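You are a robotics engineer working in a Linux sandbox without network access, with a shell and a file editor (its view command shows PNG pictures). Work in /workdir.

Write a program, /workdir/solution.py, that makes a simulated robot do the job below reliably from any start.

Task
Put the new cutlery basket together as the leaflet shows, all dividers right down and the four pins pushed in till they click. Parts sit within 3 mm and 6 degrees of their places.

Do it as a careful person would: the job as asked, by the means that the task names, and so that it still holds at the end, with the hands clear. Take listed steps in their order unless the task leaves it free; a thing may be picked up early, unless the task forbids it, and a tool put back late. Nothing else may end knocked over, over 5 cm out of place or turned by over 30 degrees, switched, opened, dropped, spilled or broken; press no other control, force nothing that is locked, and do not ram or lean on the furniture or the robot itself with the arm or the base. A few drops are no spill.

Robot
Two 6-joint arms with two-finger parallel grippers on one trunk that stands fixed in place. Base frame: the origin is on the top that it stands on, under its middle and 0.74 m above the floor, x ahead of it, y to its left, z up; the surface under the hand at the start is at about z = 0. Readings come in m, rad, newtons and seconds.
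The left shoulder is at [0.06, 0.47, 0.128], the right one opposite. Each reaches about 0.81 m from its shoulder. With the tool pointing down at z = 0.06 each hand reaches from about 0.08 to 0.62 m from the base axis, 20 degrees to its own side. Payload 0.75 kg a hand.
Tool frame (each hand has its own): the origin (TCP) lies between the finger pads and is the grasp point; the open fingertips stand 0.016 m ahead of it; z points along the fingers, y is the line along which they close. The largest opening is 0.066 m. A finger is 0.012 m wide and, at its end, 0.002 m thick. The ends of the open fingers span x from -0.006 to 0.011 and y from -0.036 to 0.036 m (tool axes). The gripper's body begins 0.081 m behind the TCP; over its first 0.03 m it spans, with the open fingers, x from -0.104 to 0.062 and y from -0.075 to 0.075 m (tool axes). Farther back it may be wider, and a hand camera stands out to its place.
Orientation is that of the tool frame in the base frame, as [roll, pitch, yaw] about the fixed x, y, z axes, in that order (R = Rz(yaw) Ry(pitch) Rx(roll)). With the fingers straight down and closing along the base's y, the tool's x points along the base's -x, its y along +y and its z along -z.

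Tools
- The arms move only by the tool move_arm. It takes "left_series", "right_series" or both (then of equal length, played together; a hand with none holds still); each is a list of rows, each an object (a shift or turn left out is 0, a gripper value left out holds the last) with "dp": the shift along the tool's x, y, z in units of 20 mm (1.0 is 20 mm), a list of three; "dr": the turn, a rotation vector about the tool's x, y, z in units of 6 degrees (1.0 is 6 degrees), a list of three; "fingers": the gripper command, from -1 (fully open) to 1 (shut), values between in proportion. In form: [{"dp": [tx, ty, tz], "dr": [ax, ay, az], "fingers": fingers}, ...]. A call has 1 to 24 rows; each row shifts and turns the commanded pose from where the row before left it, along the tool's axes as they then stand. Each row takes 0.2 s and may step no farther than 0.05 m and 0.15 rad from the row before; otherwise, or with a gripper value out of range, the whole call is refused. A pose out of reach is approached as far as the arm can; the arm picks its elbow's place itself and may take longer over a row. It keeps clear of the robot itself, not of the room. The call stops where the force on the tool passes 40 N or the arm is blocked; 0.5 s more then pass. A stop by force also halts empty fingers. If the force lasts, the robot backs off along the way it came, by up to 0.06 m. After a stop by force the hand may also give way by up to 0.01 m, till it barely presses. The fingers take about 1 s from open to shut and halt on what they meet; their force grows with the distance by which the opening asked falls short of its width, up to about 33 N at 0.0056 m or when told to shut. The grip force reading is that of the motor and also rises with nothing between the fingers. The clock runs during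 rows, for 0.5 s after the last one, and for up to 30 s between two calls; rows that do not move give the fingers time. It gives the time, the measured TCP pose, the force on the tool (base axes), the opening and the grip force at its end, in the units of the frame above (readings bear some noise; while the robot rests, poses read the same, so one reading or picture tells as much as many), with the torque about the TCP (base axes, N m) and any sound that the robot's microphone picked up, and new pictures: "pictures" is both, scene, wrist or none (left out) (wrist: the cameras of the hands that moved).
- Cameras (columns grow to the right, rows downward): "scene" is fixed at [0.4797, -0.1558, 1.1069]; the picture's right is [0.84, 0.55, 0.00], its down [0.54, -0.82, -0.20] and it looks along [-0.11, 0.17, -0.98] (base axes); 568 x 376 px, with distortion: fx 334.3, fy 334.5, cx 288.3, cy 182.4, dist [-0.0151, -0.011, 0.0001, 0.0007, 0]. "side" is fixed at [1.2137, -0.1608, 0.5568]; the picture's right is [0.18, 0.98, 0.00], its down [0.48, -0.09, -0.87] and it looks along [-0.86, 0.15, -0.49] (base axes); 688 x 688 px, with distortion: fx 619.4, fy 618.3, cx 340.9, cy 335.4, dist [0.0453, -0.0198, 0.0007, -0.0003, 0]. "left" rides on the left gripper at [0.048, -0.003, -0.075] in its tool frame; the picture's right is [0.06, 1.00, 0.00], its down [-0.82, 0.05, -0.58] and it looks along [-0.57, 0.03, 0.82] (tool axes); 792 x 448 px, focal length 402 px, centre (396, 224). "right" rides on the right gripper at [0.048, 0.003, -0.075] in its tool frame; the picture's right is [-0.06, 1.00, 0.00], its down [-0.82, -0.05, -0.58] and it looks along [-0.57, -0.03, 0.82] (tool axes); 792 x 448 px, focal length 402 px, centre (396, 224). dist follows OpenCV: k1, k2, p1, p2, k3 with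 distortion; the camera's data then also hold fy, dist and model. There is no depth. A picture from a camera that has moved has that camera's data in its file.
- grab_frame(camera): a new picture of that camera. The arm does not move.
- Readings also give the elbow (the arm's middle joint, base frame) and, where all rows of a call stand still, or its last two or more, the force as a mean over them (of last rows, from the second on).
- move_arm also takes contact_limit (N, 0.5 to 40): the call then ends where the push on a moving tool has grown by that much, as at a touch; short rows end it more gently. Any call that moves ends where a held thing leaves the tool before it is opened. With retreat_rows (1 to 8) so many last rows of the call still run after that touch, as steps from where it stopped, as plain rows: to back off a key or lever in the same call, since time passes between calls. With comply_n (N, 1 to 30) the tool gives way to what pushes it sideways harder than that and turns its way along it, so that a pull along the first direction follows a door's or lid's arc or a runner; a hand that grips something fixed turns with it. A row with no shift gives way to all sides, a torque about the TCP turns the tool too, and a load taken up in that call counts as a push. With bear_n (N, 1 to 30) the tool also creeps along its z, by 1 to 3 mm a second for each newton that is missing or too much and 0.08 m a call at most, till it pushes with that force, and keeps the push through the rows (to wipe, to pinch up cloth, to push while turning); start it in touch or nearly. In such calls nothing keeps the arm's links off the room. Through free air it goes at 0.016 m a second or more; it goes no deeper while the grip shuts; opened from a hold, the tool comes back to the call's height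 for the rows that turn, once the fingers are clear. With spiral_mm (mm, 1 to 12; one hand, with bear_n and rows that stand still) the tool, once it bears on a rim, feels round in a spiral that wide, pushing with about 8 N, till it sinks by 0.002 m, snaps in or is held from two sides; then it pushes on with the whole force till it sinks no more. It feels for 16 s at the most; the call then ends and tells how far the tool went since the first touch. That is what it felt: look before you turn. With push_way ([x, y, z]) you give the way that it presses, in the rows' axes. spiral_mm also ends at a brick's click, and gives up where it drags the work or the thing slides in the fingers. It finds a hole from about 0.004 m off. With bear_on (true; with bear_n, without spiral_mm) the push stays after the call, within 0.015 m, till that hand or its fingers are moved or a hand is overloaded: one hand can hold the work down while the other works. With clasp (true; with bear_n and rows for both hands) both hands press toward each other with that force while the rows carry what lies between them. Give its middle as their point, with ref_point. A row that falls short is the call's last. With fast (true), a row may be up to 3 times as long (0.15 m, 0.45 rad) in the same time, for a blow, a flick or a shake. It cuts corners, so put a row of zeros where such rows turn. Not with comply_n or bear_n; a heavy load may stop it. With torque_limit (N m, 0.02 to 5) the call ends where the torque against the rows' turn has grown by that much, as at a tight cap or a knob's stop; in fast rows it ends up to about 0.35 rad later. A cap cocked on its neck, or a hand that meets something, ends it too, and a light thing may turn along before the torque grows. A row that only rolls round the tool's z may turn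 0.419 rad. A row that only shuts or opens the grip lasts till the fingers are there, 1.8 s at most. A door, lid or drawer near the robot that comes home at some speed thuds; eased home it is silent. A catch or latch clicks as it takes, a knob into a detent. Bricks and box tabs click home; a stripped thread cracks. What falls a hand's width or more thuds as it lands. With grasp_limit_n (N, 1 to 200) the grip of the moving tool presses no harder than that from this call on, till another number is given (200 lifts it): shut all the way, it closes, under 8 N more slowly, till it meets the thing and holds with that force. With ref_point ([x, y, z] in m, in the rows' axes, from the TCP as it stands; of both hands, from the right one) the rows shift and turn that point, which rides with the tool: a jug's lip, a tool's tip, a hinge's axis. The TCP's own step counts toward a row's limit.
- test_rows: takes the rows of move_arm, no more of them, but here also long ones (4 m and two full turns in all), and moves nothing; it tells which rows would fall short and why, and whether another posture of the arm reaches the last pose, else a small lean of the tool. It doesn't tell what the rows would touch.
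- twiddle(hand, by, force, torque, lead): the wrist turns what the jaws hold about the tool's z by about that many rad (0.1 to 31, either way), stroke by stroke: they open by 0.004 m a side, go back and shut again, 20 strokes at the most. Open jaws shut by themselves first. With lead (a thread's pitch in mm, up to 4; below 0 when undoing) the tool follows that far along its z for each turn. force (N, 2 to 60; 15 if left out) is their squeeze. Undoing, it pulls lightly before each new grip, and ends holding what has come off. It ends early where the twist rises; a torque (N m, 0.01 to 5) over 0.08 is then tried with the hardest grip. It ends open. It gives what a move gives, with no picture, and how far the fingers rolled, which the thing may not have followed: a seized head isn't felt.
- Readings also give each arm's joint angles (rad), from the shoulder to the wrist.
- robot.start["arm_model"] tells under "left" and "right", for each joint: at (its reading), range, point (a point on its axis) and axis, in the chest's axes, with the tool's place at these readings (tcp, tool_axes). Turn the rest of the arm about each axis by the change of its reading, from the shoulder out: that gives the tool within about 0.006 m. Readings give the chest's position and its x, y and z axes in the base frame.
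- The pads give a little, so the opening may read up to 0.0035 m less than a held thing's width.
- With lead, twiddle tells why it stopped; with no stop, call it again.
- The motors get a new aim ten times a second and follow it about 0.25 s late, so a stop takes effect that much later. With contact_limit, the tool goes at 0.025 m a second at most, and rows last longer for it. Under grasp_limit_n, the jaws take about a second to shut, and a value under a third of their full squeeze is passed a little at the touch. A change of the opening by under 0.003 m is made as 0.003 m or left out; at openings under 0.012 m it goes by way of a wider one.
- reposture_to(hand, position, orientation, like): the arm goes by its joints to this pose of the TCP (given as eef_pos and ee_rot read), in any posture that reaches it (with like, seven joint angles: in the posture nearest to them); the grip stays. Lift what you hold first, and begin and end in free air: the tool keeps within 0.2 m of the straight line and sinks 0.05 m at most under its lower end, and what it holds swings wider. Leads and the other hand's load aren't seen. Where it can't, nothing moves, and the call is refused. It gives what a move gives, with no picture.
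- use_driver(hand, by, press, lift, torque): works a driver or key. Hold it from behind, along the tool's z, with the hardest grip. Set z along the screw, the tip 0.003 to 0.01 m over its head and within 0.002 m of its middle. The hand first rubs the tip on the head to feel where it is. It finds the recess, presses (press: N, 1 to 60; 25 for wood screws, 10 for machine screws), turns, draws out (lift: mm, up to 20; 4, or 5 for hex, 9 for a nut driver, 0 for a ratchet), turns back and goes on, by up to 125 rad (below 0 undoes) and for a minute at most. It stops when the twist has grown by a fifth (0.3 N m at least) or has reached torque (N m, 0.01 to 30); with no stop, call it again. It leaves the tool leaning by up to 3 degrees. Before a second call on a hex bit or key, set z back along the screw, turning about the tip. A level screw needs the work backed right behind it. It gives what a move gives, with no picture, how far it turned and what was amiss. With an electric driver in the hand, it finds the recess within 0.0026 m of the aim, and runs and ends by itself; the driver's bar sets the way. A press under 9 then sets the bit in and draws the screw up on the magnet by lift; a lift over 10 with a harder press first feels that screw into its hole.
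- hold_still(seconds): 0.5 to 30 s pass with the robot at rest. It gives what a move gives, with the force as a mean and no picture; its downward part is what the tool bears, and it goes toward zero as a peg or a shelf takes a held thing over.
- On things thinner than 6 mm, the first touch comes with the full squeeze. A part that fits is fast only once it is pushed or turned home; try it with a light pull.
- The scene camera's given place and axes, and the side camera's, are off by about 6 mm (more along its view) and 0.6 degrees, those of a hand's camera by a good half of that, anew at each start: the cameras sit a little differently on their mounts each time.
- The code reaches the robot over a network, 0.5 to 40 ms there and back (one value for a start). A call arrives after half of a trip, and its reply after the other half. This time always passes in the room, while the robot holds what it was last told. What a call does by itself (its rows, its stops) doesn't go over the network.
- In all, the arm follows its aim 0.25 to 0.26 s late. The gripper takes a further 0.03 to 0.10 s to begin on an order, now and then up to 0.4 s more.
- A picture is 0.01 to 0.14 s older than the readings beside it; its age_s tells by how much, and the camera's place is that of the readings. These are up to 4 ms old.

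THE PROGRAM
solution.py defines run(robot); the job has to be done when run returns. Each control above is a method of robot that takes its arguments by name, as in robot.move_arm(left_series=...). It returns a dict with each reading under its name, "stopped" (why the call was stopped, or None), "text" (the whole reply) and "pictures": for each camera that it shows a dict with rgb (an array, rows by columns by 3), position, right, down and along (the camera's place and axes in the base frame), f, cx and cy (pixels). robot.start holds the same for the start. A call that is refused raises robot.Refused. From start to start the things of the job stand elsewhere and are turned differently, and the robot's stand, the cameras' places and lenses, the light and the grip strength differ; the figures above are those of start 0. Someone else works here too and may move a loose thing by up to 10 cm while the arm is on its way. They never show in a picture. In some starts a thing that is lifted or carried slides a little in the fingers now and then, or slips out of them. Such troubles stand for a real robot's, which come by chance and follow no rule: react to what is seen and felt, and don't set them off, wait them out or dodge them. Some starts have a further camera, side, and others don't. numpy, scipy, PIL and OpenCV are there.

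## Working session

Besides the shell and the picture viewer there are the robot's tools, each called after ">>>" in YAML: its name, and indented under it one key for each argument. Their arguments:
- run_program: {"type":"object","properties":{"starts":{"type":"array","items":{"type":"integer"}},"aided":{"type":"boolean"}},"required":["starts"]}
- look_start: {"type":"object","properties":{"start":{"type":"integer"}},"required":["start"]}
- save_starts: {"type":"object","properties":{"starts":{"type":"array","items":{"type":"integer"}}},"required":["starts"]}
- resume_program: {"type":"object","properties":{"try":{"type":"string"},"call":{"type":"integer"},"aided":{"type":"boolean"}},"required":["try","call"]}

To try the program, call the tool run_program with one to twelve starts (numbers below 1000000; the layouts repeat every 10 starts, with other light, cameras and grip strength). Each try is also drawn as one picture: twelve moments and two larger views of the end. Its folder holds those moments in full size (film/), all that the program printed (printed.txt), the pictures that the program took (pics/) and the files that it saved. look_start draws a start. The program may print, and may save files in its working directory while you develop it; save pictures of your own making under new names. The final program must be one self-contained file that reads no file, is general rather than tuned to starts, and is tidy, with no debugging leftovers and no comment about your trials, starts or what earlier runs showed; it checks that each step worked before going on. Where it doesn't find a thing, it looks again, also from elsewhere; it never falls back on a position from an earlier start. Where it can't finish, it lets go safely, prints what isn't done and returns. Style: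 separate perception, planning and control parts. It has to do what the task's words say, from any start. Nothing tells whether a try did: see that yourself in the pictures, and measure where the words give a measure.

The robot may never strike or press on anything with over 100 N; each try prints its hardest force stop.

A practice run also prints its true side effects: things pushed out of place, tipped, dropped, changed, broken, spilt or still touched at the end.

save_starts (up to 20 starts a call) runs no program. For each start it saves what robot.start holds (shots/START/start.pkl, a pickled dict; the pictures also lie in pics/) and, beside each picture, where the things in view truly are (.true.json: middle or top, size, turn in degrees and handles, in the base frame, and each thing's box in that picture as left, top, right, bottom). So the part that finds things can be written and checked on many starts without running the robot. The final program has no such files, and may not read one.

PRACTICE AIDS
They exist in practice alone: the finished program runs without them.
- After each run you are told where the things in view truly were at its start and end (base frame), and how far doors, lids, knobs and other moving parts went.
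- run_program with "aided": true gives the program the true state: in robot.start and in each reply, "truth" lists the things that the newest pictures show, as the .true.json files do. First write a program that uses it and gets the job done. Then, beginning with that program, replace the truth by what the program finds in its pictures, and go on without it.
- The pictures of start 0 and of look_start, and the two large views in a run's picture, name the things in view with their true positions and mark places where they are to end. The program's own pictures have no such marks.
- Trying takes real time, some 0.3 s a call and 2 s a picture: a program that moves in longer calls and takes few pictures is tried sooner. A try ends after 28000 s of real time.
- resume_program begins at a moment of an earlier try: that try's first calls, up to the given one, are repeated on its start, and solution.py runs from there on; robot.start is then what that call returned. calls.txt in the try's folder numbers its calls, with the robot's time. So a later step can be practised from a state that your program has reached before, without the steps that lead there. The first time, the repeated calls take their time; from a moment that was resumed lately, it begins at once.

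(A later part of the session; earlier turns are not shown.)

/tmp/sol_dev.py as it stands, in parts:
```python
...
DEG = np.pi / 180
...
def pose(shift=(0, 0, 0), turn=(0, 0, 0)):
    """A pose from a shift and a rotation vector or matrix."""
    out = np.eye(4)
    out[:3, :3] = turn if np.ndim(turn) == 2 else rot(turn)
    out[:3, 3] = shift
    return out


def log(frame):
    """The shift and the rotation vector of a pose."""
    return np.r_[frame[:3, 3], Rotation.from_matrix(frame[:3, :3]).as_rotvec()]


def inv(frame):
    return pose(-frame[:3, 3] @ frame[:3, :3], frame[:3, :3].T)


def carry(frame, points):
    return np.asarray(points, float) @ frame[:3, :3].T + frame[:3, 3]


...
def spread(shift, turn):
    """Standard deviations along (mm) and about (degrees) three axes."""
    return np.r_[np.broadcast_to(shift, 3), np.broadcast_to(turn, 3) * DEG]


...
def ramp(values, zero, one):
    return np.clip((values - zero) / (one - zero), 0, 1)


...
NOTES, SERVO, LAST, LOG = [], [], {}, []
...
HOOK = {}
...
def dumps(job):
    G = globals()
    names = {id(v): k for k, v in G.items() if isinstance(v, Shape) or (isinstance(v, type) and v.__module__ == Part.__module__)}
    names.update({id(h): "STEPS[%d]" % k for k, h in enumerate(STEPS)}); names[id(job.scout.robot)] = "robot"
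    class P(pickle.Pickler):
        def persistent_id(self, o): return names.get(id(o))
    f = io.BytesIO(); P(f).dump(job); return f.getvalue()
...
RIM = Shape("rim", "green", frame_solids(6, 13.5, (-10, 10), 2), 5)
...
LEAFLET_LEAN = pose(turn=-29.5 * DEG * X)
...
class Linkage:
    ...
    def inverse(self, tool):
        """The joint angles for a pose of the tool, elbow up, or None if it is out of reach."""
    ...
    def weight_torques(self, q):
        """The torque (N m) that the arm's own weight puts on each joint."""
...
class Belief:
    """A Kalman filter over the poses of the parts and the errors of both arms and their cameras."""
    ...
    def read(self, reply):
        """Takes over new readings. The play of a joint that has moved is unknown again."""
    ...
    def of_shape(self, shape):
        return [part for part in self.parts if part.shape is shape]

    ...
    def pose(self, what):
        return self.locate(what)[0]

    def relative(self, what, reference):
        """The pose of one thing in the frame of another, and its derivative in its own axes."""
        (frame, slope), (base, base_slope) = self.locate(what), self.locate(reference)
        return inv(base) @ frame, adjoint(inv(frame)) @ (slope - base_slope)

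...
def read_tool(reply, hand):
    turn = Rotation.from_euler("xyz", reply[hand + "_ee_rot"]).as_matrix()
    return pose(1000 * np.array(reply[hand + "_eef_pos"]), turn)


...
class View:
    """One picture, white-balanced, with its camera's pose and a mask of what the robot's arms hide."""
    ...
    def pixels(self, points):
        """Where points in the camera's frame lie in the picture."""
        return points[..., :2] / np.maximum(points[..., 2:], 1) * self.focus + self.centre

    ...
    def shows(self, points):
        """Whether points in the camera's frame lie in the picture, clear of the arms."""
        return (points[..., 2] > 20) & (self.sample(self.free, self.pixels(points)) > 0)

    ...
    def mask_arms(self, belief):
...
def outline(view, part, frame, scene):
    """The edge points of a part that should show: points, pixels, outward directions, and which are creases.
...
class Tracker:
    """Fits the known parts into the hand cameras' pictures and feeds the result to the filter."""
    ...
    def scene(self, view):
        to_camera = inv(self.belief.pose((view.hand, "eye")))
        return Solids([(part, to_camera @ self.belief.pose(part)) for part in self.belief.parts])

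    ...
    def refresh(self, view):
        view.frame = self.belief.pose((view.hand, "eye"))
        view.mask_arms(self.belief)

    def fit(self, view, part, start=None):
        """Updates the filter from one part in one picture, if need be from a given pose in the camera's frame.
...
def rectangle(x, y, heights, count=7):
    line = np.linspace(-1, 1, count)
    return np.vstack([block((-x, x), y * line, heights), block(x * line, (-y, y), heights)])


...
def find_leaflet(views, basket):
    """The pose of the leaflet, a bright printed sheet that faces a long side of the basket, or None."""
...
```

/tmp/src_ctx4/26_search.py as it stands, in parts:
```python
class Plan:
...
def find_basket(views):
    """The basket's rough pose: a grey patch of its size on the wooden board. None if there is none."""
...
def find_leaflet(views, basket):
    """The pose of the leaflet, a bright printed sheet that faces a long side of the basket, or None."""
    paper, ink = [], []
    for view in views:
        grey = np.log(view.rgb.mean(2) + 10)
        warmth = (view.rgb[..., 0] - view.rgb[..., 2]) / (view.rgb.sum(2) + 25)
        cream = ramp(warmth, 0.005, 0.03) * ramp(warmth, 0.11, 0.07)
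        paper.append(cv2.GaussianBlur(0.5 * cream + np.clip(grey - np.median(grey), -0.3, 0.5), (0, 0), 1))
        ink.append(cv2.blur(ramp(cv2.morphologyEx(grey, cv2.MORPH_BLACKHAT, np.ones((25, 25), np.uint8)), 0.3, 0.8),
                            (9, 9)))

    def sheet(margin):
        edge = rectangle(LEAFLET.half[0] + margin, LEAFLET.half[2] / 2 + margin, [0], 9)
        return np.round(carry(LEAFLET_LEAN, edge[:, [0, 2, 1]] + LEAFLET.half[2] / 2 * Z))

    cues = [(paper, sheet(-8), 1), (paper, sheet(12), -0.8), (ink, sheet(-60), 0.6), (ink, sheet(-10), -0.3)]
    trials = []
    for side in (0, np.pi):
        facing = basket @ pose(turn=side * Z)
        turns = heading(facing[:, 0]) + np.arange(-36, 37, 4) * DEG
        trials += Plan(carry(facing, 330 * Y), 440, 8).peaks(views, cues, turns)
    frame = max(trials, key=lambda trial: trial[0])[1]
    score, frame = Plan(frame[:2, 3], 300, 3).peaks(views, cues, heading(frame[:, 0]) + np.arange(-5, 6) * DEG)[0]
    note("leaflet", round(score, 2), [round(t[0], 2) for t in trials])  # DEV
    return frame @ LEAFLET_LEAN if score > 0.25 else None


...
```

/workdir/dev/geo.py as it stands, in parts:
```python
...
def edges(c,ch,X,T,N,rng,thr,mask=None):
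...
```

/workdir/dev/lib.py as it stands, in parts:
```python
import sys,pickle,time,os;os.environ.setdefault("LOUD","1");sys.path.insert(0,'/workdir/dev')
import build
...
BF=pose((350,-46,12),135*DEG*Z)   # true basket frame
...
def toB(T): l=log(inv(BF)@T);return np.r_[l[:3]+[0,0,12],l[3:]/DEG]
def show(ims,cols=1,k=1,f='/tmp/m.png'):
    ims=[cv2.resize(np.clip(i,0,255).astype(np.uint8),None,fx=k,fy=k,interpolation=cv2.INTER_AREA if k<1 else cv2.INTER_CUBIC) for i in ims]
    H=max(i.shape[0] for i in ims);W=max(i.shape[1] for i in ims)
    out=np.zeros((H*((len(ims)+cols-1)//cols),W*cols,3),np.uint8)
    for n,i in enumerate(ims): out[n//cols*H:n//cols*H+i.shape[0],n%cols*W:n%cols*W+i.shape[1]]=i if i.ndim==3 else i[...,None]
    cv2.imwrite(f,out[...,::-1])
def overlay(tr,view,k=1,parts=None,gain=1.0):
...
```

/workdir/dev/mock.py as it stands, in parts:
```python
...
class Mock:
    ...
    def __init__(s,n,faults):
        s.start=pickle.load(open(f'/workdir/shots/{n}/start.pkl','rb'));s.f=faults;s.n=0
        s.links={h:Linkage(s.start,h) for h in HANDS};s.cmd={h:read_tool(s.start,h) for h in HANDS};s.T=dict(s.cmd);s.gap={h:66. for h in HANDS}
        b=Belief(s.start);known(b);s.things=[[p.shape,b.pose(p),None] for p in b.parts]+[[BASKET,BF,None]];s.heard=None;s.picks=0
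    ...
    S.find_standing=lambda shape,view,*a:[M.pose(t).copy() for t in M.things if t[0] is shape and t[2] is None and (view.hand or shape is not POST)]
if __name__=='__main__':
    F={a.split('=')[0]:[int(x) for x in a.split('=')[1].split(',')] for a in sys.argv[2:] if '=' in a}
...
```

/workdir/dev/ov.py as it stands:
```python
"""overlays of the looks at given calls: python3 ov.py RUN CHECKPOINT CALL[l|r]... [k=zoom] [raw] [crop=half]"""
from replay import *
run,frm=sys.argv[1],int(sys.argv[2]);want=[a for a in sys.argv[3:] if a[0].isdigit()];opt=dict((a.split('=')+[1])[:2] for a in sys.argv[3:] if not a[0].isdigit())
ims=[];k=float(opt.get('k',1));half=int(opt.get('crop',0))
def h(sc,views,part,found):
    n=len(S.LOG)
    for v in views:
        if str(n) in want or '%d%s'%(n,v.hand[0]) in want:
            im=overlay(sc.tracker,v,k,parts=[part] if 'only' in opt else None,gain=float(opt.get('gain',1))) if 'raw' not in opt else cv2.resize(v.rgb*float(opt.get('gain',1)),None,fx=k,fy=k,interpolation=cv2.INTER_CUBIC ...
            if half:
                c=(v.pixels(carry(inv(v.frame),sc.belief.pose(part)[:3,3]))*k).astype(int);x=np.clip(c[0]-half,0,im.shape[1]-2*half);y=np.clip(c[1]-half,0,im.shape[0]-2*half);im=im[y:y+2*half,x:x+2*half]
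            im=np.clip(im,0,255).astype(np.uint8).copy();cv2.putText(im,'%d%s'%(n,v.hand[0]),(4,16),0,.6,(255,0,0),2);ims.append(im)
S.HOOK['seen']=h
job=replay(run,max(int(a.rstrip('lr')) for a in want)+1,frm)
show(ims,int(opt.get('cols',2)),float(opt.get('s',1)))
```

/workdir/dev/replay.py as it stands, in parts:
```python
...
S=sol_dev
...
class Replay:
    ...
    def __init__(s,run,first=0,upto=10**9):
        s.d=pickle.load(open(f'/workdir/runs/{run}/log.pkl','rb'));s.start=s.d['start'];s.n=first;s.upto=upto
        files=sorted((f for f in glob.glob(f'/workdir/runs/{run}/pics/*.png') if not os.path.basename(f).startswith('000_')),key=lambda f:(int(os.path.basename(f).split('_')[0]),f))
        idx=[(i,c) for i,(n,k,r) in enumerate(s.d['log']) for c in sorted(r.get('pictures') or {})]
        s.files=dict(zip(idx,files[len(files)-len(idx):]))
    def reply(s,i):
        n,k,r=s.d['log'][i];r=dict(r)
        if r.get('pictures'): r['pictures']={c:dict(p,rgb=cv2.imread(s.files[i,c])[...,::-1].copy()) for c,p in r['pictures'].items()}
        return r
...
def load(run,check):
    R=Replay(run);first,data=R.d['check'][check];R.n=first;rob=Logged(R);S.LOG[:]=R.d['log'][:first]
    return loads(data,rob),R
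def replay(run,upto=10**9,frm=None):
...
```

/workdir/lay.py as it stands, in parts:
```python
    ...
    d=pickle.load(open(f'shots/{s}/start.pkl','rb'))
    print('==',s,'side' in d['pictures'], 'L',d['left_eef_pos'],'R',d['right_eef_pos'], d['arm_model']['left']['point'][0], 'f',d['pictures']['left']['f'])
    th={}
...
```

View /tmp/m.png

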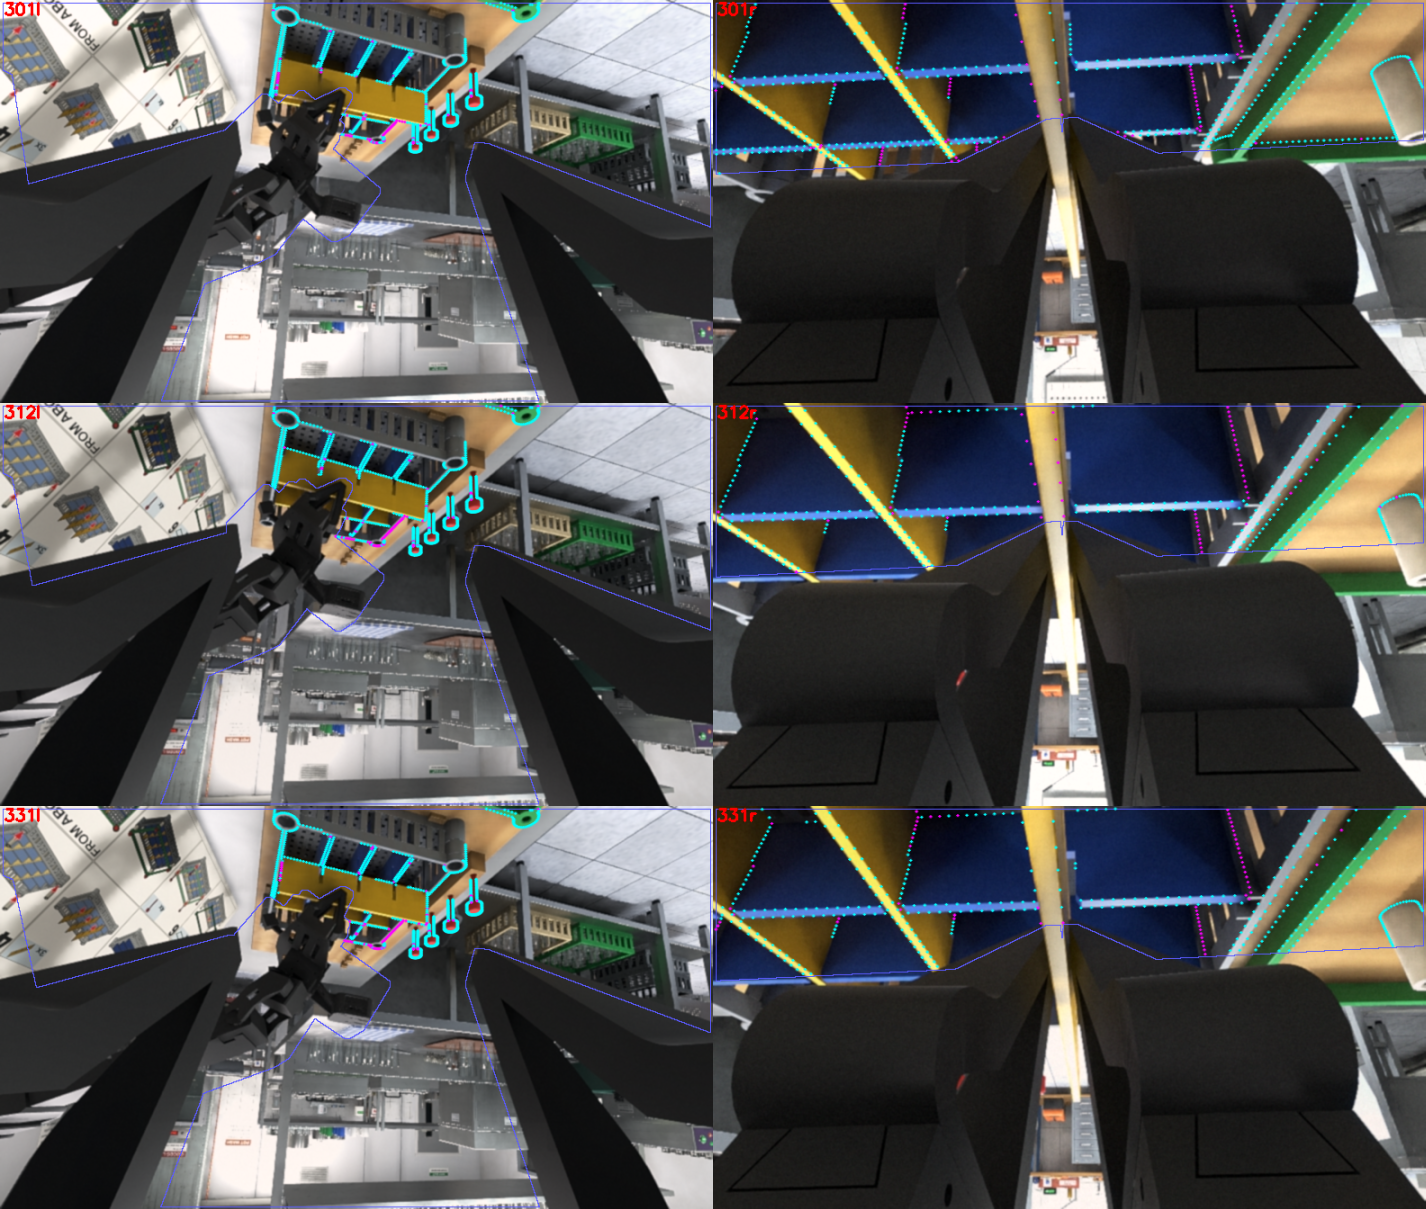

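```bash
cd /workdir/dev; cat > /tmp/a.py <<'E'
import sys;sys.path.insert(0,'/workdir/dev')
from replay import *
ims=[]
def h(sc,views,part,found):
    n=len(S.LOG)
    if n in (290,301,331):
        v=views[1];b=sc.belief;T=b.relative(part,('right','eye'))[0]
        pts,px,nn,cr=outline(v,part,T,sc.tracker.scene(v));print(n,len(pts),log(b.relative(part,'right')[0])/spread(1,1),log(b.values['right','eye'])/spread(1,1))
        if n==301: print(np.c_[pts,px].round(0).T)
        ims.append(overlay(sc.tracker,v,3,[part])[:480,950:1400])
S.HOOK['seen']=h
job=replay('016_start30',332,285)
show(ims,3)
E
LOUD= python3 /tmp/a.py
```

```text
290 12 [ -10.16    0.15   30.09   -0.07 -147.21    0.43] [ 1.93  3.81 -3.66 -0.4   0.09 -0.24]
301 12 [  -9.94    0.29   29.55   -0.14 -147.2     0.48] [ 1.91  3.89 -3.73 -0.4   0.08 -0.24]
[[-56. -60. -64. -68. -72. -76. -76. -72. -68. -64. -60. -56.]
 [  2.   2.   2.   2.   2.   2.  -2.  -2.  -2.  -2.  -2.  -2.]
 [ 25.  25.  25.  25.  25.  25.  25.  25.  25.  25.  25.  25.]
 [387. 385. 383. 380. 378. 374. 336. 343. 348. 353. 357. 361.]
 [127. 110.  91.  69.  44.  14.  16.  46.  71.  93. 112. 129.]]
331 12 [ -12.38    0.83   28.51    0.78 -151.93    2.77] [ 1.89  3.83 -3.59 -0.4   0.09 -0.27]
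```

View /tmp/m.png

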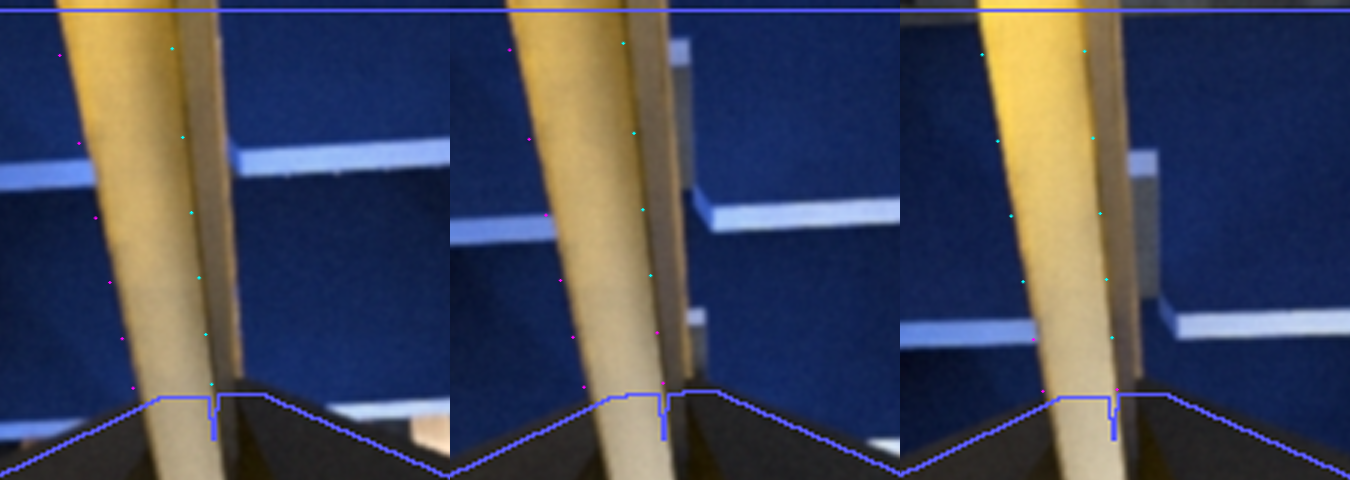

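```bash
cd /workdir; awk '$1>=262 && $1<=336' runs/016_start65/notes.txt | cut -c1-170 | grep -v "move\|watch" | head -60
```

```text
262    see lr po [0.86, 0.64] ba87 lo8 lo8 lo8 sh9 pi9
262   seated [-0.3  0.1  0.2  0.4 -0.5  0. ]
262 CHECKPOINT 262 524s
262 post left (330,13,37|-135) -> [-135. -105.] tilt 50
268    see l po [0.93] ri8 po9
271    settle 1 [-0.2 -0.4 -0.4  0.1 -0.  -0.1]
272    see l po [0.8] ri8 po9
274    settle 2 [-0.  -0.1  0.5 -0.2 -0.1  0.2]
275   gripped 16.8 [-0.4  1.  -1.4  0.1  0.4 -0.2]
276 CHECKPOINT 276 550s
281    see rl po [0.41, 0.89] ba7 lo9 sh8 sh8 sh8 ri9 pi9 pi9 po9 po9
281    off [ 1.8  1.6 36.8  1.7  0.  -0.7] 2.6 hold [-0.1 -0.4  0.  -1.1  1.1  0.4]
283    settle 1 [-0.3 -0.6  0.  -0.  -0.1  0. ]
285    see rl po [0.68, 0.91] ba7 lo8 sh8 sh8 sh8 ri9 pi9 po9 po9
285    off [ 0.5  0.9 15.1  0.3  0.2 -0.1] 1.9 hold [ 0.1 -0.4 -0.2 -1.1  0.8  0.4]
288    see rl po [0.92, 0.9] ba8 lo7 lo8 lo8 sh5 sh8 sh8 ri7 po6 po5
288    off [ 0.3  0.7 14.2  0.  -0.  -0.1] 0.7 hold [ 0.2 -0.5 -0.2 -1.2  0.6  0.4]
296    settle 7 [-0.3 -2.3 -0.2 -0.2  0.2 -0. ]
298    see rl po [0.83, 0.89] ba8 lo7 lo9 lo8 sh5 sh8 sh8 ri7 po6 po6
298    off [-0.3  1.3 17.1  0.7  0.   0.6] 1.2 hold [ 0.2 -0.5 -0.2 -1.2  0.5  0.4]
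306    settle 7 [-0.7 -0.7  0.4  0.2  0.2 -0. ]
307    entered -3.9
309    see rl po [0.78, 0.86] ba88 lo8 lo9 lo8 sh5 sh8 sh9 ri7 po7 po6
309    off [-0.1  1.2  6.3 -1.2 -0.5 -0. ] 0.4 hold [ 1.  -0.5 -1.2 -1.2 -0.4  0.3]
310    lowered 0.1 [12.8, -15.4, -0.3]
315    see rl po [0.74, 0.72] ba89 lo7 lo9 lo8 sh5 sh8 sh9 ri7 pi9 pi87 pi9 po6 po5
315   seated [-0.1  0.4  2.2  0.5  0.3 -0.5]
315 CHECKPOINT 315 616s
315   press right tilt 30
319    see r po [] pi9 pi9 pi9
326    settle 5 [ 0.4  0.1  0.2 -0.   0.1 -0. ]
327    push 2 [-2.3 -2.1 -2.9] [-6.8, -6.1, 1.2]
330    see r po [0.0] pi9 pi9 pi9
330   pressed [-0.  -0.2  2.2] [0. 0.]
330 CHECKPOINT 330 642s
332    see r ba [0.81] lo9 lo8 lo8 sh9 sh7 sh8 ri8 pi9 pi9 pi7 po8 po9 po4
334    see r po [0.0] ba9 lo8 lo8 sh7 sh8 sh9 ri9 pi9 pi9
335    see r po [0.0] ba9 lo8 lo8 sh7 sh8 sh9 ri9 pi9 pi9
336    see r po [0.0] ba8 lo8 lo8 sh7 sh8 sh9 ri9 pi9 pi9
336 TROUBLE a post is not where it was put 
```

```bash
cd /workdir/dev; LOUD= python3 ov.py 016_start65 276 298 309 315 319 330 332 k=2 crop=170 cols=5 s=.85 only
```

```text
(no output)
```

View /tmp/m.png

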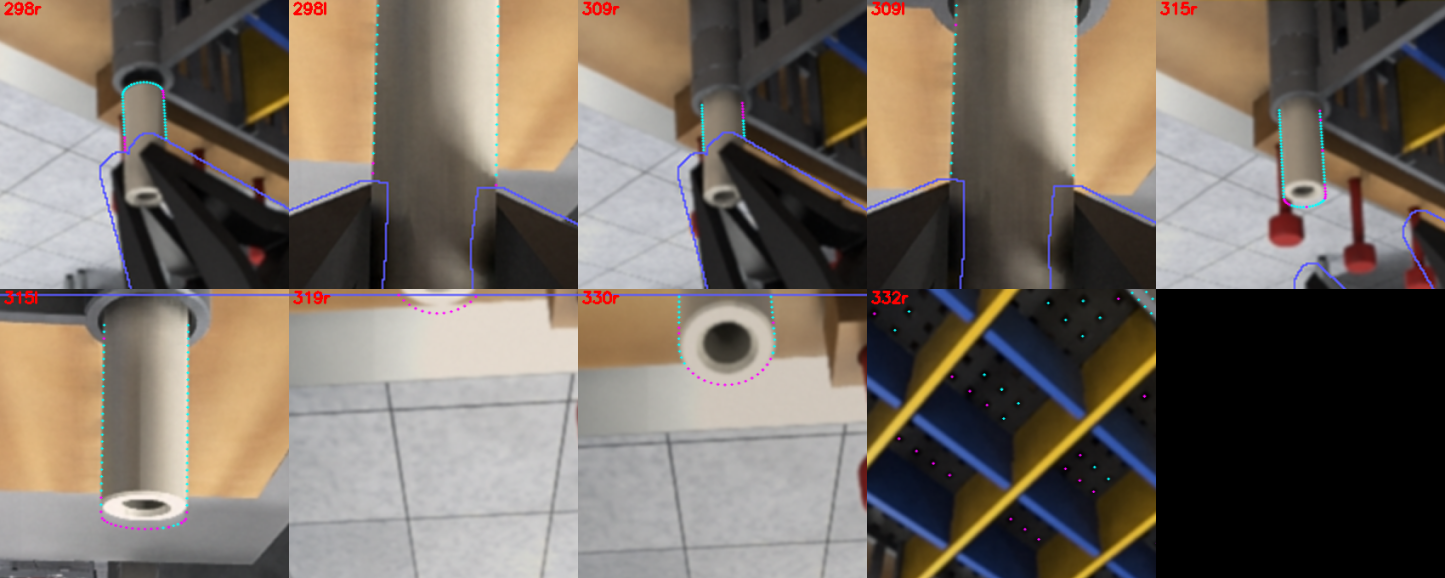

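```bash
cd /workdir/dev; LOUD= python3 ov.py 016_start65 330 334 335 336 k=3 crop=150 cols=5 only; cp /tmp/m.png /tmp/m1.png; awk '$1>=336 && $1<=470' ../runs/016_start65/notes.txt | cut -c1-170 | grep -v "move\|watch\|settle" | head -50
```

```text
Trouble: a post is not where it was put.
336    see r po [0.0] ba8 lo8 lo8 sh7 sh8 sh9 ri9 pi9 pi9
336 TROUBLE a post is not where it was put 
340 CHECKPOINT 340 657s
343    see r ba [0.91] lo8 sh5 sh8 sh9 ri9 pi8 pi8 pi9 pi9
343 posts []
345    see r ba [0.71] lo8 lo8 sh8 sh7 sh9 pi9
345 posts []
347    see r ba [] pi8 pi8 pi8
347 posts []
349    see r ba [] pi8
349 posts []
351    see r ba [0.81] lo8 lo7 lo8 sh9 sh8 sh8 pi9 po9
351 posts [(0.63, '(-144,64,56|-135)')]
353    see r ba [] 
353 posts []
355    see l ba [0.85] lo8 lo8 lo9 sh8 sh7 pi9 pi9 pi9 pi9
355 posts []
357    see r ba [0.9] lo7
357 posts []
359    see r ba [0.79] lo8 lo7 lo9 sh8 sh8 ri7 pi9 pi9 pi9 po9 po8 po8
359 posts [(0.56, '(-156,54,56|-135)')]
361    see l ba [0.81] lo8 lo9 sh9 sh9 sh6 ri9 pi9 pi9 po7
361 posts []
363    see l ba [0.78] lo9 lo9 lo8 sh9 sh8 sh5 ri9 pi9 pi9 pi9 pi9 po8 po9
363 posts [(1.09, '(252,-80,56|-135)'), (0.49, '(203,-169,56|-135)')]
366    see r ba [] 
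366 posts []
368    see l ba [0.68] lo9 lo9 sh7 sh8 sh8 ri8
368 posts []
370    see r ba [0.8] po8
370 posts []
373    see l ba [0.85] lo7 lo9 sh7 ri8 pi9 pi9 pi9 pi8 po9 po8
373 posts [(1.04, '(328,-80,56|-135)'), (0.59, '(210,-173,56|-135)')]
375    see l ba [0.85] lo8 sh6 sh9 ri9
375 posts [(0.5, '(398,89,56|-135)'), (0.49, '(205,89,56|-135)')]
377    see l ba [0.96] lo8 ri9 po9 po8
377 posts [(1.1, '(328,-82,56|-135)'), (0.99, '(251,-82,56|-135)'), (0.46, '(212,83,56|-135)')]
379    refit rim [-7.7  6.2  0.   0.1 -0.3 -1.6]
379    refit pin [-10.4  -6.5  -3.6   1.5  -1.8  -0.1]
379    see l ba [0.37] lo0 lo3 lo0 sh5 sh6 sh4 ri9 pi7 pi2 pi4 pi1 po3 po2 po3
379 posts [(1.1, '(249,-71,56|-135)'), (0.94, '(328,-73,56|-135)'), (0.51, '(413,-165,56|-135)'), (0.47, '(218,-160,56|-135)')]
381    see l ba [] ri8 po9
381 posts [(0.56, '(408,-172,56|-135)')]
384    see l ba [] 
384 posts []
384 post left (255,-82,38|-135) -> [-135. -105.] tilt 50
388    see l po [0.93] ri8 po9
392    see l po [0.61] ri7 po8
395   gripped 16.5 [ 0.3 -0.4  0.4  0.4 -0.  -0.1]
396 CHECKPOINT 396 763s
```

View /tmp/m.png

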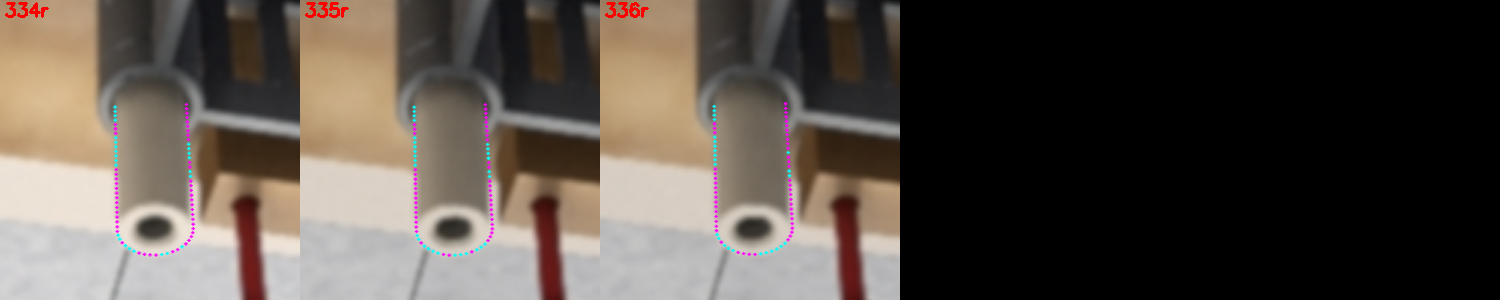

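```bash
cd /workdir/dev; cat > /tmp/a.py <<'E'
import sys;sys.path.insert(0,'/workdir/dev')
from replay import *
import copy
ims=[]
tr=S.Tracker.track
def track(s,views,basket):
    n=len(S.LOG)
    if n in (377,379,381):
        b=s.belief;print(n,b.q['left'],b.links['left'].weight_torques(b.q['left']),'lash',b.values['left','lash']*1e3,np.sqrt(np.diag(b.cov)[b.slots['left','lash']])*1e3,'off',b.values['left','offset']*1e3)
        s.refresh(views[0])
        if n==379: ims.append(overlay(s,views[0]))
    f=tr(s,views,basket)
    if n==379: ims.append(overlay(s,views[0]))
    return f
S.Tracker.track=track
job=replay('016_start65',382,340)
R=Replay('016_start65')
for i in (376,377,378): print(R.d['log'][i][0],{k:v for k,v in R.d['log'][i][2].items() if k in('t','left_eef_pos','left_force')},[p.get('age_s') for p in (R.d['log'][i][2].get('pictures') or {}).values()])
show(ims,2,.9)
E
LOUD= python3 /tmp/a.py; grep -c refit ../runs/01[56]*/notes.txt; grep refit ../runs/01[56]*/notes.txt | cut -c9-120 | head -40
```

```text
377 [ 1.3  -0.74  2.12  0.16  1.62 -0.47] [ 0.    0.58  3.71 -0.11  0.1  -0.  ] lash [ 0.    0.63 -1.25 -1.33 -4.42 -0.  ] [5.   4.9  4.91 1.52 1.66 5.  ] off [ 27.28  13.24 -28.55 -67.33 -38.12 -17.44]
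379 [ 0.94 -1.12  2.24  0.08  1.86 -0.05] [ 0.   -1.37  3.42 -0.05  0.12 -0.  ] lash [ 0.    0.64 -1.19 -1.35 -4.44 -0.  ] [5.   4.9  4.91 1.52 1.66 5.  ] off [ 26.4   14.5  -27.55 -67.03 -38.95 -18.75]
381 [ 0.21 -0.87  2.12  0.06  2.   -0.02] [ 0.   -0.31  3.42 -0.04 -0.08  0.  ] lash [ 0.    4.59 -1.21 -1.35 -4.37 -0.  ] [5.   1.98 4.91 1.52 1.66 5.  ] off [ 25.85  10.43 -28.13 -67.55 -39.07 -18.01]
grab_frame {} [0.038]
move_arm {'t': 559.3, 'left_eef_pos': [0.0823, 0.4146, 0.2475], 'left_force': [0.5, -2.0, 4.7]} []
grab_frame {} [0.023]
../runs/015_start20/notes.txt:0
../runs/015_start24/notes.txt:0
../runs/016_start30/notes.txt:1
../runs/016_start41/notes.txt:2
../runs/016_start53/notes.txt:1
../runs/016_start65/notes.txt:5
../runs/016_start88/notes.txt:0
016_start30/notes.txt:603    refit basket [ 0.4 -0.  -1.3 -0.1  0.5  0. ]
016_start41/notes.txt:303    refit basket [-0.3 -0.9  1.6 -1.6  0.2 -0.2]
016_start41/notes.txt:548    refit pin [-1.6  1.8  0.1  0.1 -0.1  0.7]
016_start53/notes.txt:31    refit post [-3.7  5.2  3.8 -0.4  0.8  0. ]
016_start65/notes.txt:379    refit rim [-7.7  6.2  0.   0.1 -0.3 -1.6]
016_start65/notes.txt:379    refit pin [-10.4  -6.5  -3.6   1.5  -1.8  -0.1]
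016_start65/notes.txt:440    refit basket [-2.9 -2.1  2.5 -0.   0.  -0. ]
016_start65/notes.txt:484    refit pin [ 3.1 -0.1  2.7 -0.6 -1.5 -1.2]
016_start65/notes.txt:616    refit pin [0.5 1.5 3.2 0.  0.3 0.1]
```

View /tmp/m.png

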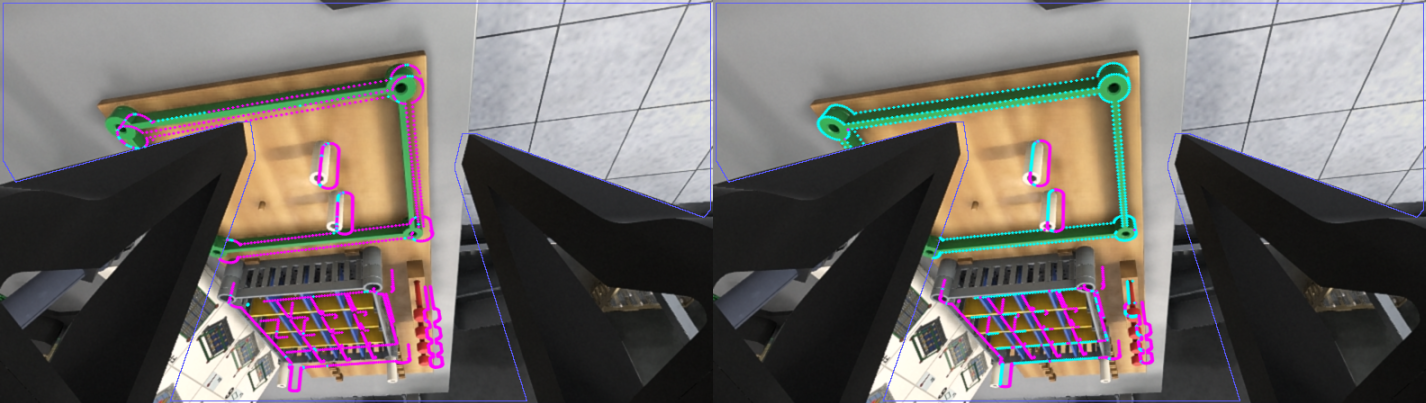

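```bash
cd /workdir/dev; cat > /tmp/a.py <<'E'
import sys;sys.path.insert(0,'/workdir/dev')
from replay import *
tr=S.Tracker.track
def track(s,views,basket):
    n=len(S.LOG)
    if n in (375,377,379,381,384):
        b=s.belief;v=views[0];s.refresh(v);val,cov=b.values,b.cov.copy();sl=b.slots['left','play'];b.cov[sl,sl]+=np.eye(6)*.015**2;E0=b.pose(('left','eye'))
        f=[s.fit(v,p) for p in b.of_shape(RIM)+b.parts]
        print(n,b.q['left'],[round(x,1) for x in f if x],'play',b.values['left','play']*1e3,np.sqrt(np.diag(b.cov)[sl])*1e3,log(inv(E0)@b.pose(('left','eye')))/spread(1,1));b.values,b.cov=val,cov
    return tr(s,views,basket)
S.Tracker.track=track
job=replay('016_start65',385,340)
R=Replay('016_start65')
for i in range(374,382):
    r=R.d['log'][i][2]
    if 'left_joint angles' in r: print(i,r['left_joint angles'],r['left_moment'],job.belief.links['left'].inverse(read_tool(r,'left')).round(3).tolist())
E
LOUD= python3 /tmp/a.py
```

```text
375 [ 1.44 -0.38  1.9   0.18  1.51 -0.6 ] [np.float64(0.9), np.float64(0.8), np.float64(0.9), np.float64(0.6), np.float64(0.9), np.float64(0.9)] play [-14.14   1.21   0.68   8.18  -1.12 -14.83] [3.72 2.33 2.7  2.6  2.3  4.15] [ 2.64 -1.2  -0.39 -0.23 -0.2  -0.16]
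377 [ 1.3  -0.74  2.12  0.16  1.62 -0.47] [np.float64(1.0), np.float64(1.0), np.float64(0.8), np.float64(1.0), np.float64(0.9), np.float64(0.9)] play [-13.25   3.12  -0.76   7.36  -2.97 -15.58] [3.26 2.43 2.54 1.79 2.03 3.36] [ 1.8   0.09  0.58 -0.21 -0.24 -0.01]
379 [ 0.94 -1.12  2.24  0.08  1.86 -0.05] [np.float64(0.9), np.float64(0.6), np.float64(0.9), np.float64(0.9), np.float64(0.9), np.float64(0.9), np.float64(0.8), np.float64(0.7), np.float64(0.9), np.float64(0.9), np.float64(0.9), np.float64(0.9), np.float64(0.9), np.float64(0.9), np.float64(0.7), np.float64(0.9)] play [-59.4   -0.64   6.29   7.28 -12.13 -26.32] [8.19 8.32 1.86 2.4  1.68 7.56] [ 0.89 -0.28  2.28 -0.39  1.29 -1.24]
381 [ 0.21 -0.87  2.12  0.06  2.   -0.02] [np.float64(1.0), np.float64(1.0), np.float64(0.5)] play [15.7  -6.95  0.25  2.76  5.93 -6.91] [10.39  7.32  6.98  2.41  6.68 10.56] [-0.35 -2.75 -2.49 -0.29 -0.9   1.05]
384 [ 1.81 -0.23  1.76  0.17  1.48 -0.49] [] play [ 0.   -0.   -0.    0.01  0.   -0.  ] [15.08 15.08 15.08 15.21 15.13 15.21] [0. 0. 0. 0. 0. 0.]
375 [1.302, -0.745, 0.0, 2.124, 0.157, 1.616, -0.475] [-0.09, -0.07, 0.07] [1.304, -0.745, 2.123, 0.157, 1.616, -0.472]
377 [0.942, -1.121, 0.0, 2.238, 0.077, 1.861, -0.049] [-0.07, -0.08, 0.14] [0.936, -1.12, 2.236, 0.079, 1.861, -0.053]
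379 [0.204, -0.866, 0.0, 2.117, 0.063, 1.998, -0.017] [-0.02, -0.13, 0.07] [0.205, -0.865, 2.117, 0.064, 1.998, -0.016]
381 [1.278, -0.449, 0.0, 1.885, 0.133, 1.651, -0.332] [0.16, -0.03, 0.08] [1.278, -0.449, 1.884, 0.133, 1.651, -0.331]
```

```bash
cd /workdir/dev; mkdir -p /workdir/dev/old && cp -r src old/src_016; cat > /tmp/a.py <<'E'
import sys;sys.path.insert(0,'/workdir/dev')
from replay import *
ims=[]
for run,mid,yaw in (('016_start30',(164,-287),148),('016_start41',(143,-266),146),('016_start53',(250,-298),139),('016_start65',(217,-274),136),('016_start88',(210,-288),142)):
    R=Replay(run);c=sorted(R.d['check'])[1];job,R=load(run,c);F=job.planner.fixtures[1][1]
    T=pose((*mid,0),yaw*DEG*Z)@pose(-96*Y)
    print(run,(log(inv(T)@F@inv(LEAFLET_LEAN))/spread(1,1))[[0,1,5]],toB(job.belief.pose(job.planner.basket))[[0,1,5]],[l for l in open(f'/workdir/runs/{run}/notes.txt') if ' leaflet ' in l][0].strip())
    i=[i for i,(n,k,r) in enumerate(R.d['log']) if k.get('camera')=='scene'][0]
    v=View(R.reply(i)['pictures']['scene']);v.frame=job.scout.scene_shift@v.frame;im=np.clip(v.rgb,0,255).astype(np.uint8).copy()
    px=v.pixels(carry(inv(v.frame)@F,[(-210,0,0),(210,0,0),(210,0,305),(-210,0,305)]));cv2.polylines(im,[px.astype(np.int32)],True,(255,0,255),1);ims.append(im)
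show(ims[1:],2,1.1)
E
LOUD= python3 /tmp/a.py
```

```text
016_start30 [-2.37  6.37 -0.  ] [-2.55  2.91  0.58] 7 leaflet 0.59 [0.54, 0.19]
016_start41 [ 9.82  5.17 -0.  ] [ 7.78 -2.17 -0.25] 7 leaflet 0.78 [0.68, 0.24]
016_start53 [-28.11 -21.59  -4.  ] [-2.05 -5.86  1.89] 7 leaflet 0.52 [0.48, 0.22]
016_start65 [-3.08 -3.23 -1.  ] [-4.98 -5.66 -0.31] 7 leaflet 0.6 [0.53, 0.2]
016_start88 [-8.5   0.45 -1.  ] [-2.55 -8.63  2.63] 7 leaflet 0.74 [0.72, 0.22]
```

View /tmp/m.png

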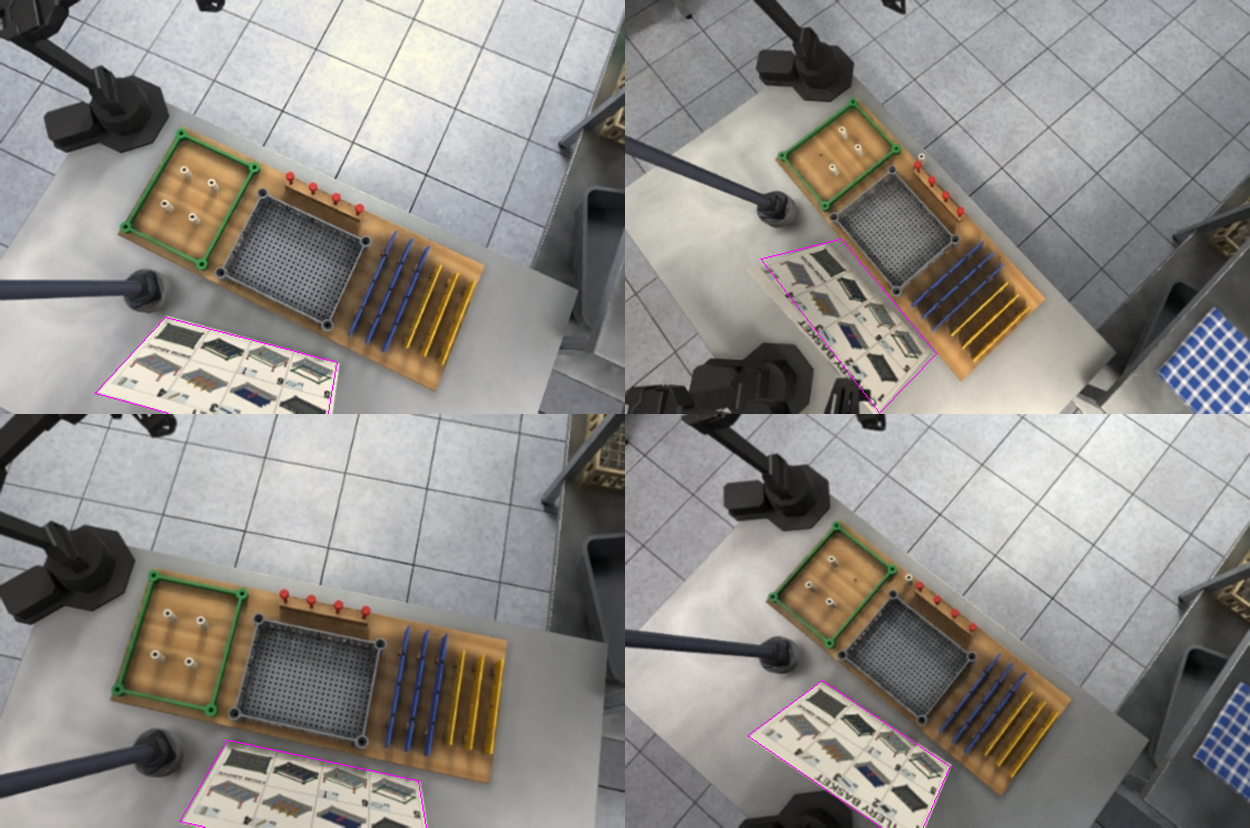

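```bash
cd /workdir/dev; cat > /tmp/a.py <<'E'
import sys;sys.path.insert(0,'/workdir/dev')
from replay import *
for run,mid,yaw,upto in (('016_start53',(250,-298),139,160),('016_start30',(164,-287),148,130),('016_start65',(217,-274),136,95)):
    T=pose((*mid,0),yaw*DEG*Z)@pose(-96*Y);V=[]
    def h(sc,views,part,found):
        for v in views:
            P=carry(inv(v.frame)@sc.belief.pose(sc.planner.basket)@inv(BF)@T@LEAFLET_LEAN,rectangle(210,152,[0],9)[:,[0,2,1]]+152*Z);V.append((v.shows(P).mean(),len(S.LOG),v,sc.belief.pose(sc.planner.basket)))
    S.HOOK['seen']=h;job=replay(run,upto)
    V.sort(key=lambda e:-e[0]);last=-9
    for f,n,v,B in V[:12:3]:
        F=find_leaflet([v],B)
        print(run,n,v.hand,round(f,2),None if F is None else (log(inv(T)@BF@inv(B)@F@inv(LEAFLET_LEAN))/spread(1,1))[[0,1,5]],S.NOTES[-1])
E
LOUD= python3 /tmp/a.py
```

```text
016_start53 23 left 0.47 [-14.61  30.84  -5.  ] 160 leaflet 0.5 [0.46, 0.3]
016_start53 29 left 0.31 [-165.2  -163.17 -164.  ] 160 leaflet 0.43 [0.32, 0.42]
016_start53 95 left 0.31 [ -70.8  -190.46 -172.  ] 160 leaflet 0.35 [0.28, 0.38]
016_start53 86 left 0.25 [ -32.42 -188.64 -172.  ] 160 leaflet 0.36 [0.27, 0.38]
016_start30 50 left 0.58 [-51.83 183.97 -53.  ] 130 leaflet 0.38 [0.34, 0.31]
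016_start30 82 left 0.56 [-66.64  35.43  -4.  ] 130 leaflet 0.42 [0.38, 0.27]
016_start30 27 right 0.36 [ -99.74    6.84 -160.  ] 130 leaflet 0.44 [0.29, 0.36]
016_start30 18 right 0.17 None 130 leaflet 0.18 [0.21, 0.17]
016_start65 23 left 0.53 [-12.76  30.71  -0.  ] 95 leaflet 0.45 [0.41, 0.31]
016_start65 73 left 0.42 [-48.74 352.53 -30.  ] 95 leaflet 0.35 [0.34, 0.3]
016_start65 50 left 0.36 [205.58  -6.68  -4.  ] 95 leaflet 0.38 [0.36, 0.34]
016_start65 25 left 0.22 [ -13.16 -334.08  -31.  ] 95 leaflet 0.28 [0.3, 0.29]
```

```bash
cd /workdir/dev; grep -l -i leaflet ../shots/*/pics/*.true.json | head -30 | tr '\n' ' '; python3 - <<'E'
import json,glob
for n in range(10):
    for f in glob.glob(f'/workdir/shots/{n}/pics/*.true.json')+glob.glob(f'/workdir/shots/1{n}/pics/*.true.json'):
        d=json.load(open(f));d=d if isinstance(d,list) else d.get('things',d)
        L=[t for t in d if 'leaflet' in json.dumps(t)]
        if L: print(n,json.dumps(L[0])[:230]);break
E
```

```text
../shots/2/pics/000_left.true.json ../shots/2/pics/000_right.true.json ../shots/2/pics/000_scene.true.json ../shots/2/pics/000_side.true.json 2 {"name": "cutlery basket leaflet", "centre": [0.197, -0.266, 0.133], "size": [0.42, 0.193, 0.265], "yaw": 139.0, "tilt": 0, "foot_top_z": [0.0, 0.265], "box": [-9, 142, 279, 423]}
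```

```bash
cd /workdir/dev; cat > t_leaf.py <<'E'
from replay import *
TR={0:((164,-287),148),1:((143,-266),146),2:((197,-266),139),3:((250,-298),139),5:((217,-274),136),8:((210,-288),142)}
def scenes():
    for n in (0,10,1,2,3,13,15,8,18):
        s=pickle.load(open(f'/workdir/shots/{n}/start.pkl','rb'));v=View(s['pictures']['scene']);v.mask_arms(Belief(s));yield n,v
    for d in sorted(glob.glob('/workdir/runs/01[5-9]_*')+glob.glob('/workdir/runs/02*_*')):
        n=int(d.split('start')[1])
        if n%10 not in TR: continue
        R=Replay(d.split('/')[-1]);ii=[i for i,(_,k,r) in enumerate(R.d['log']) if k.get('camera')=='scene']
        if R.d['resume'] or not ii: continue
        i=ii[0];b=Belief(R.start);b.read([r for _,k,r in R.d['log'][:i] if 'left_eef_pos' in r][-1]);v=View(R.reply(i)['pictures']['scene']);v.mask_arms(b);yield n,v
if __name__=='__main__':
  for n,v in scenes():
    B=find_basket([v]);mid,yaw=TR[n%10];T=pose((*mid,0),yaw*DEG*Z)@pose(-96*Y);F=find_leaflet([v],B)
    print(n,None if F is None else (log(inv(T)@pose(BF[:3,3]-B[:3,3])@F@inv(LEAFLET_LEAN))/spread(1,1))[[0,1,5]].round(0),S.NOTES[-1][2:])
E
LOUD= python3 t_leaf.py > /tmp/l0.txt
python3 - <<'E'
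p='/workdir/dev/src/26_search.py';s=open(p).read()
s=s.replace('''    paper, ink = [], []
''','''    paper, ink, edges = [], [], []
''').replace('''                            (9, 9)))

''','''                            (9, 9)))
        features = cv2.GaussianBlur(np.dstack([grey, 8 * warmth]), (0, 0), 0.8)
        slope = np.sqrt(sum(np.sum(change ** 2, axis=2) for change in np.gradient(features, axis=(0, 1))))
        edges.append(cv2.GaussianBlur(ramp(slope, 0.015, 0.05), (0, 0), 0.7))

''').replace('''(ink, sheet(-10), -0.3)]
''','''(ink, sheet(-10), -0.3),
            (edges, sheet(0), 0.6), (edges, sheet(12), -0.4)]
''')
open(p,'w').write(s)
E
LOUD= python3 t_leaf.py > /tmp/l1.txt; paste /tmp/l0.txt /tmp/l1.txt | column -t -s$'\t'
```

```text
bash: column: command not found
```

```bash
paste -d'|' /tmp/l0.txt /tmp/l1.txt | sed 's/leaflet//g'
```

```text
0 [-3.  7. -2.]  0.36 [0.37, 0.2]|0 [ 1.  7. -0.]  0.72 [0.61, 0.41]
10 [-6.  6.  0.]  0.87 [0.73, 0.2]|10 [-6.  6.  0.]  1.28 [1.02, 0.37]
1 [ 3.  7. -1.]  0.62 [0.57, 0.2]|1 [ 3.  7. -1.]  0.93 [0.81, 0.34]
2 [-4. -3. -1.]  0.63 [0.62, 0.21]|2 [-4. -3. -1.]  0.95 [0.92, 0.34]
3 [-9.  6.  0.]  0.54 [0.5, 0.2]|3 [-7.  3.  0.]  0.93 [0.82, 0.4]
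13 [ 0. 17.  1.]  0.79 [0.75, 0.35]|13 [ 0. 17.  1.]  1.19 [1.1, 0.48]
15 [-7.  5. -1.]  0.63 [0.54, 0.19]|15 [-6.  3. -1.]  0.99 [0.83, 0.37]
8 [-2.  5.  0.]  0.86 [0.8, 0.25]|8 [-2.  5.  0.]  1.23 [1.12, 0.35]
18 [-1.  8.  0.]  0.49 [0.46, 0.16]|18 [-1.  8.  0.]  0.81 [0.8, 0.35]
20 [13.  2.  1.]  0.7 [0.66, 0.2]|20 [13.  2.  1.]  1.07 [0.96, 0.37]
30 [-1.  3. -0.]  0.59 [0.54, 0.19]|30 [-1.  3. -0.]  0.89 [0.72, 0.34]
41 [ 3.  9. -0.]  0.78 [0.68, 0.24]|41 [ 0.  7. -0.]  1.11 [0.94, 0.45]
53 [-26. -16.  -4.]  0.52 [0.48, 0.22]|53 [-9.  6.  0.]  0.85 [0.77, 0.42]
65 [ 2.  2. -1.]  0.6 [0.53, 0.2]|65 [-2.  2. -1.]  0.95 [0.81, 0.38]
88 [-5.  9. -1.]  0.74 [0.72, 0.22]|88 [-5.  9. -1.]  1.13 [1.09, 0.37]
```

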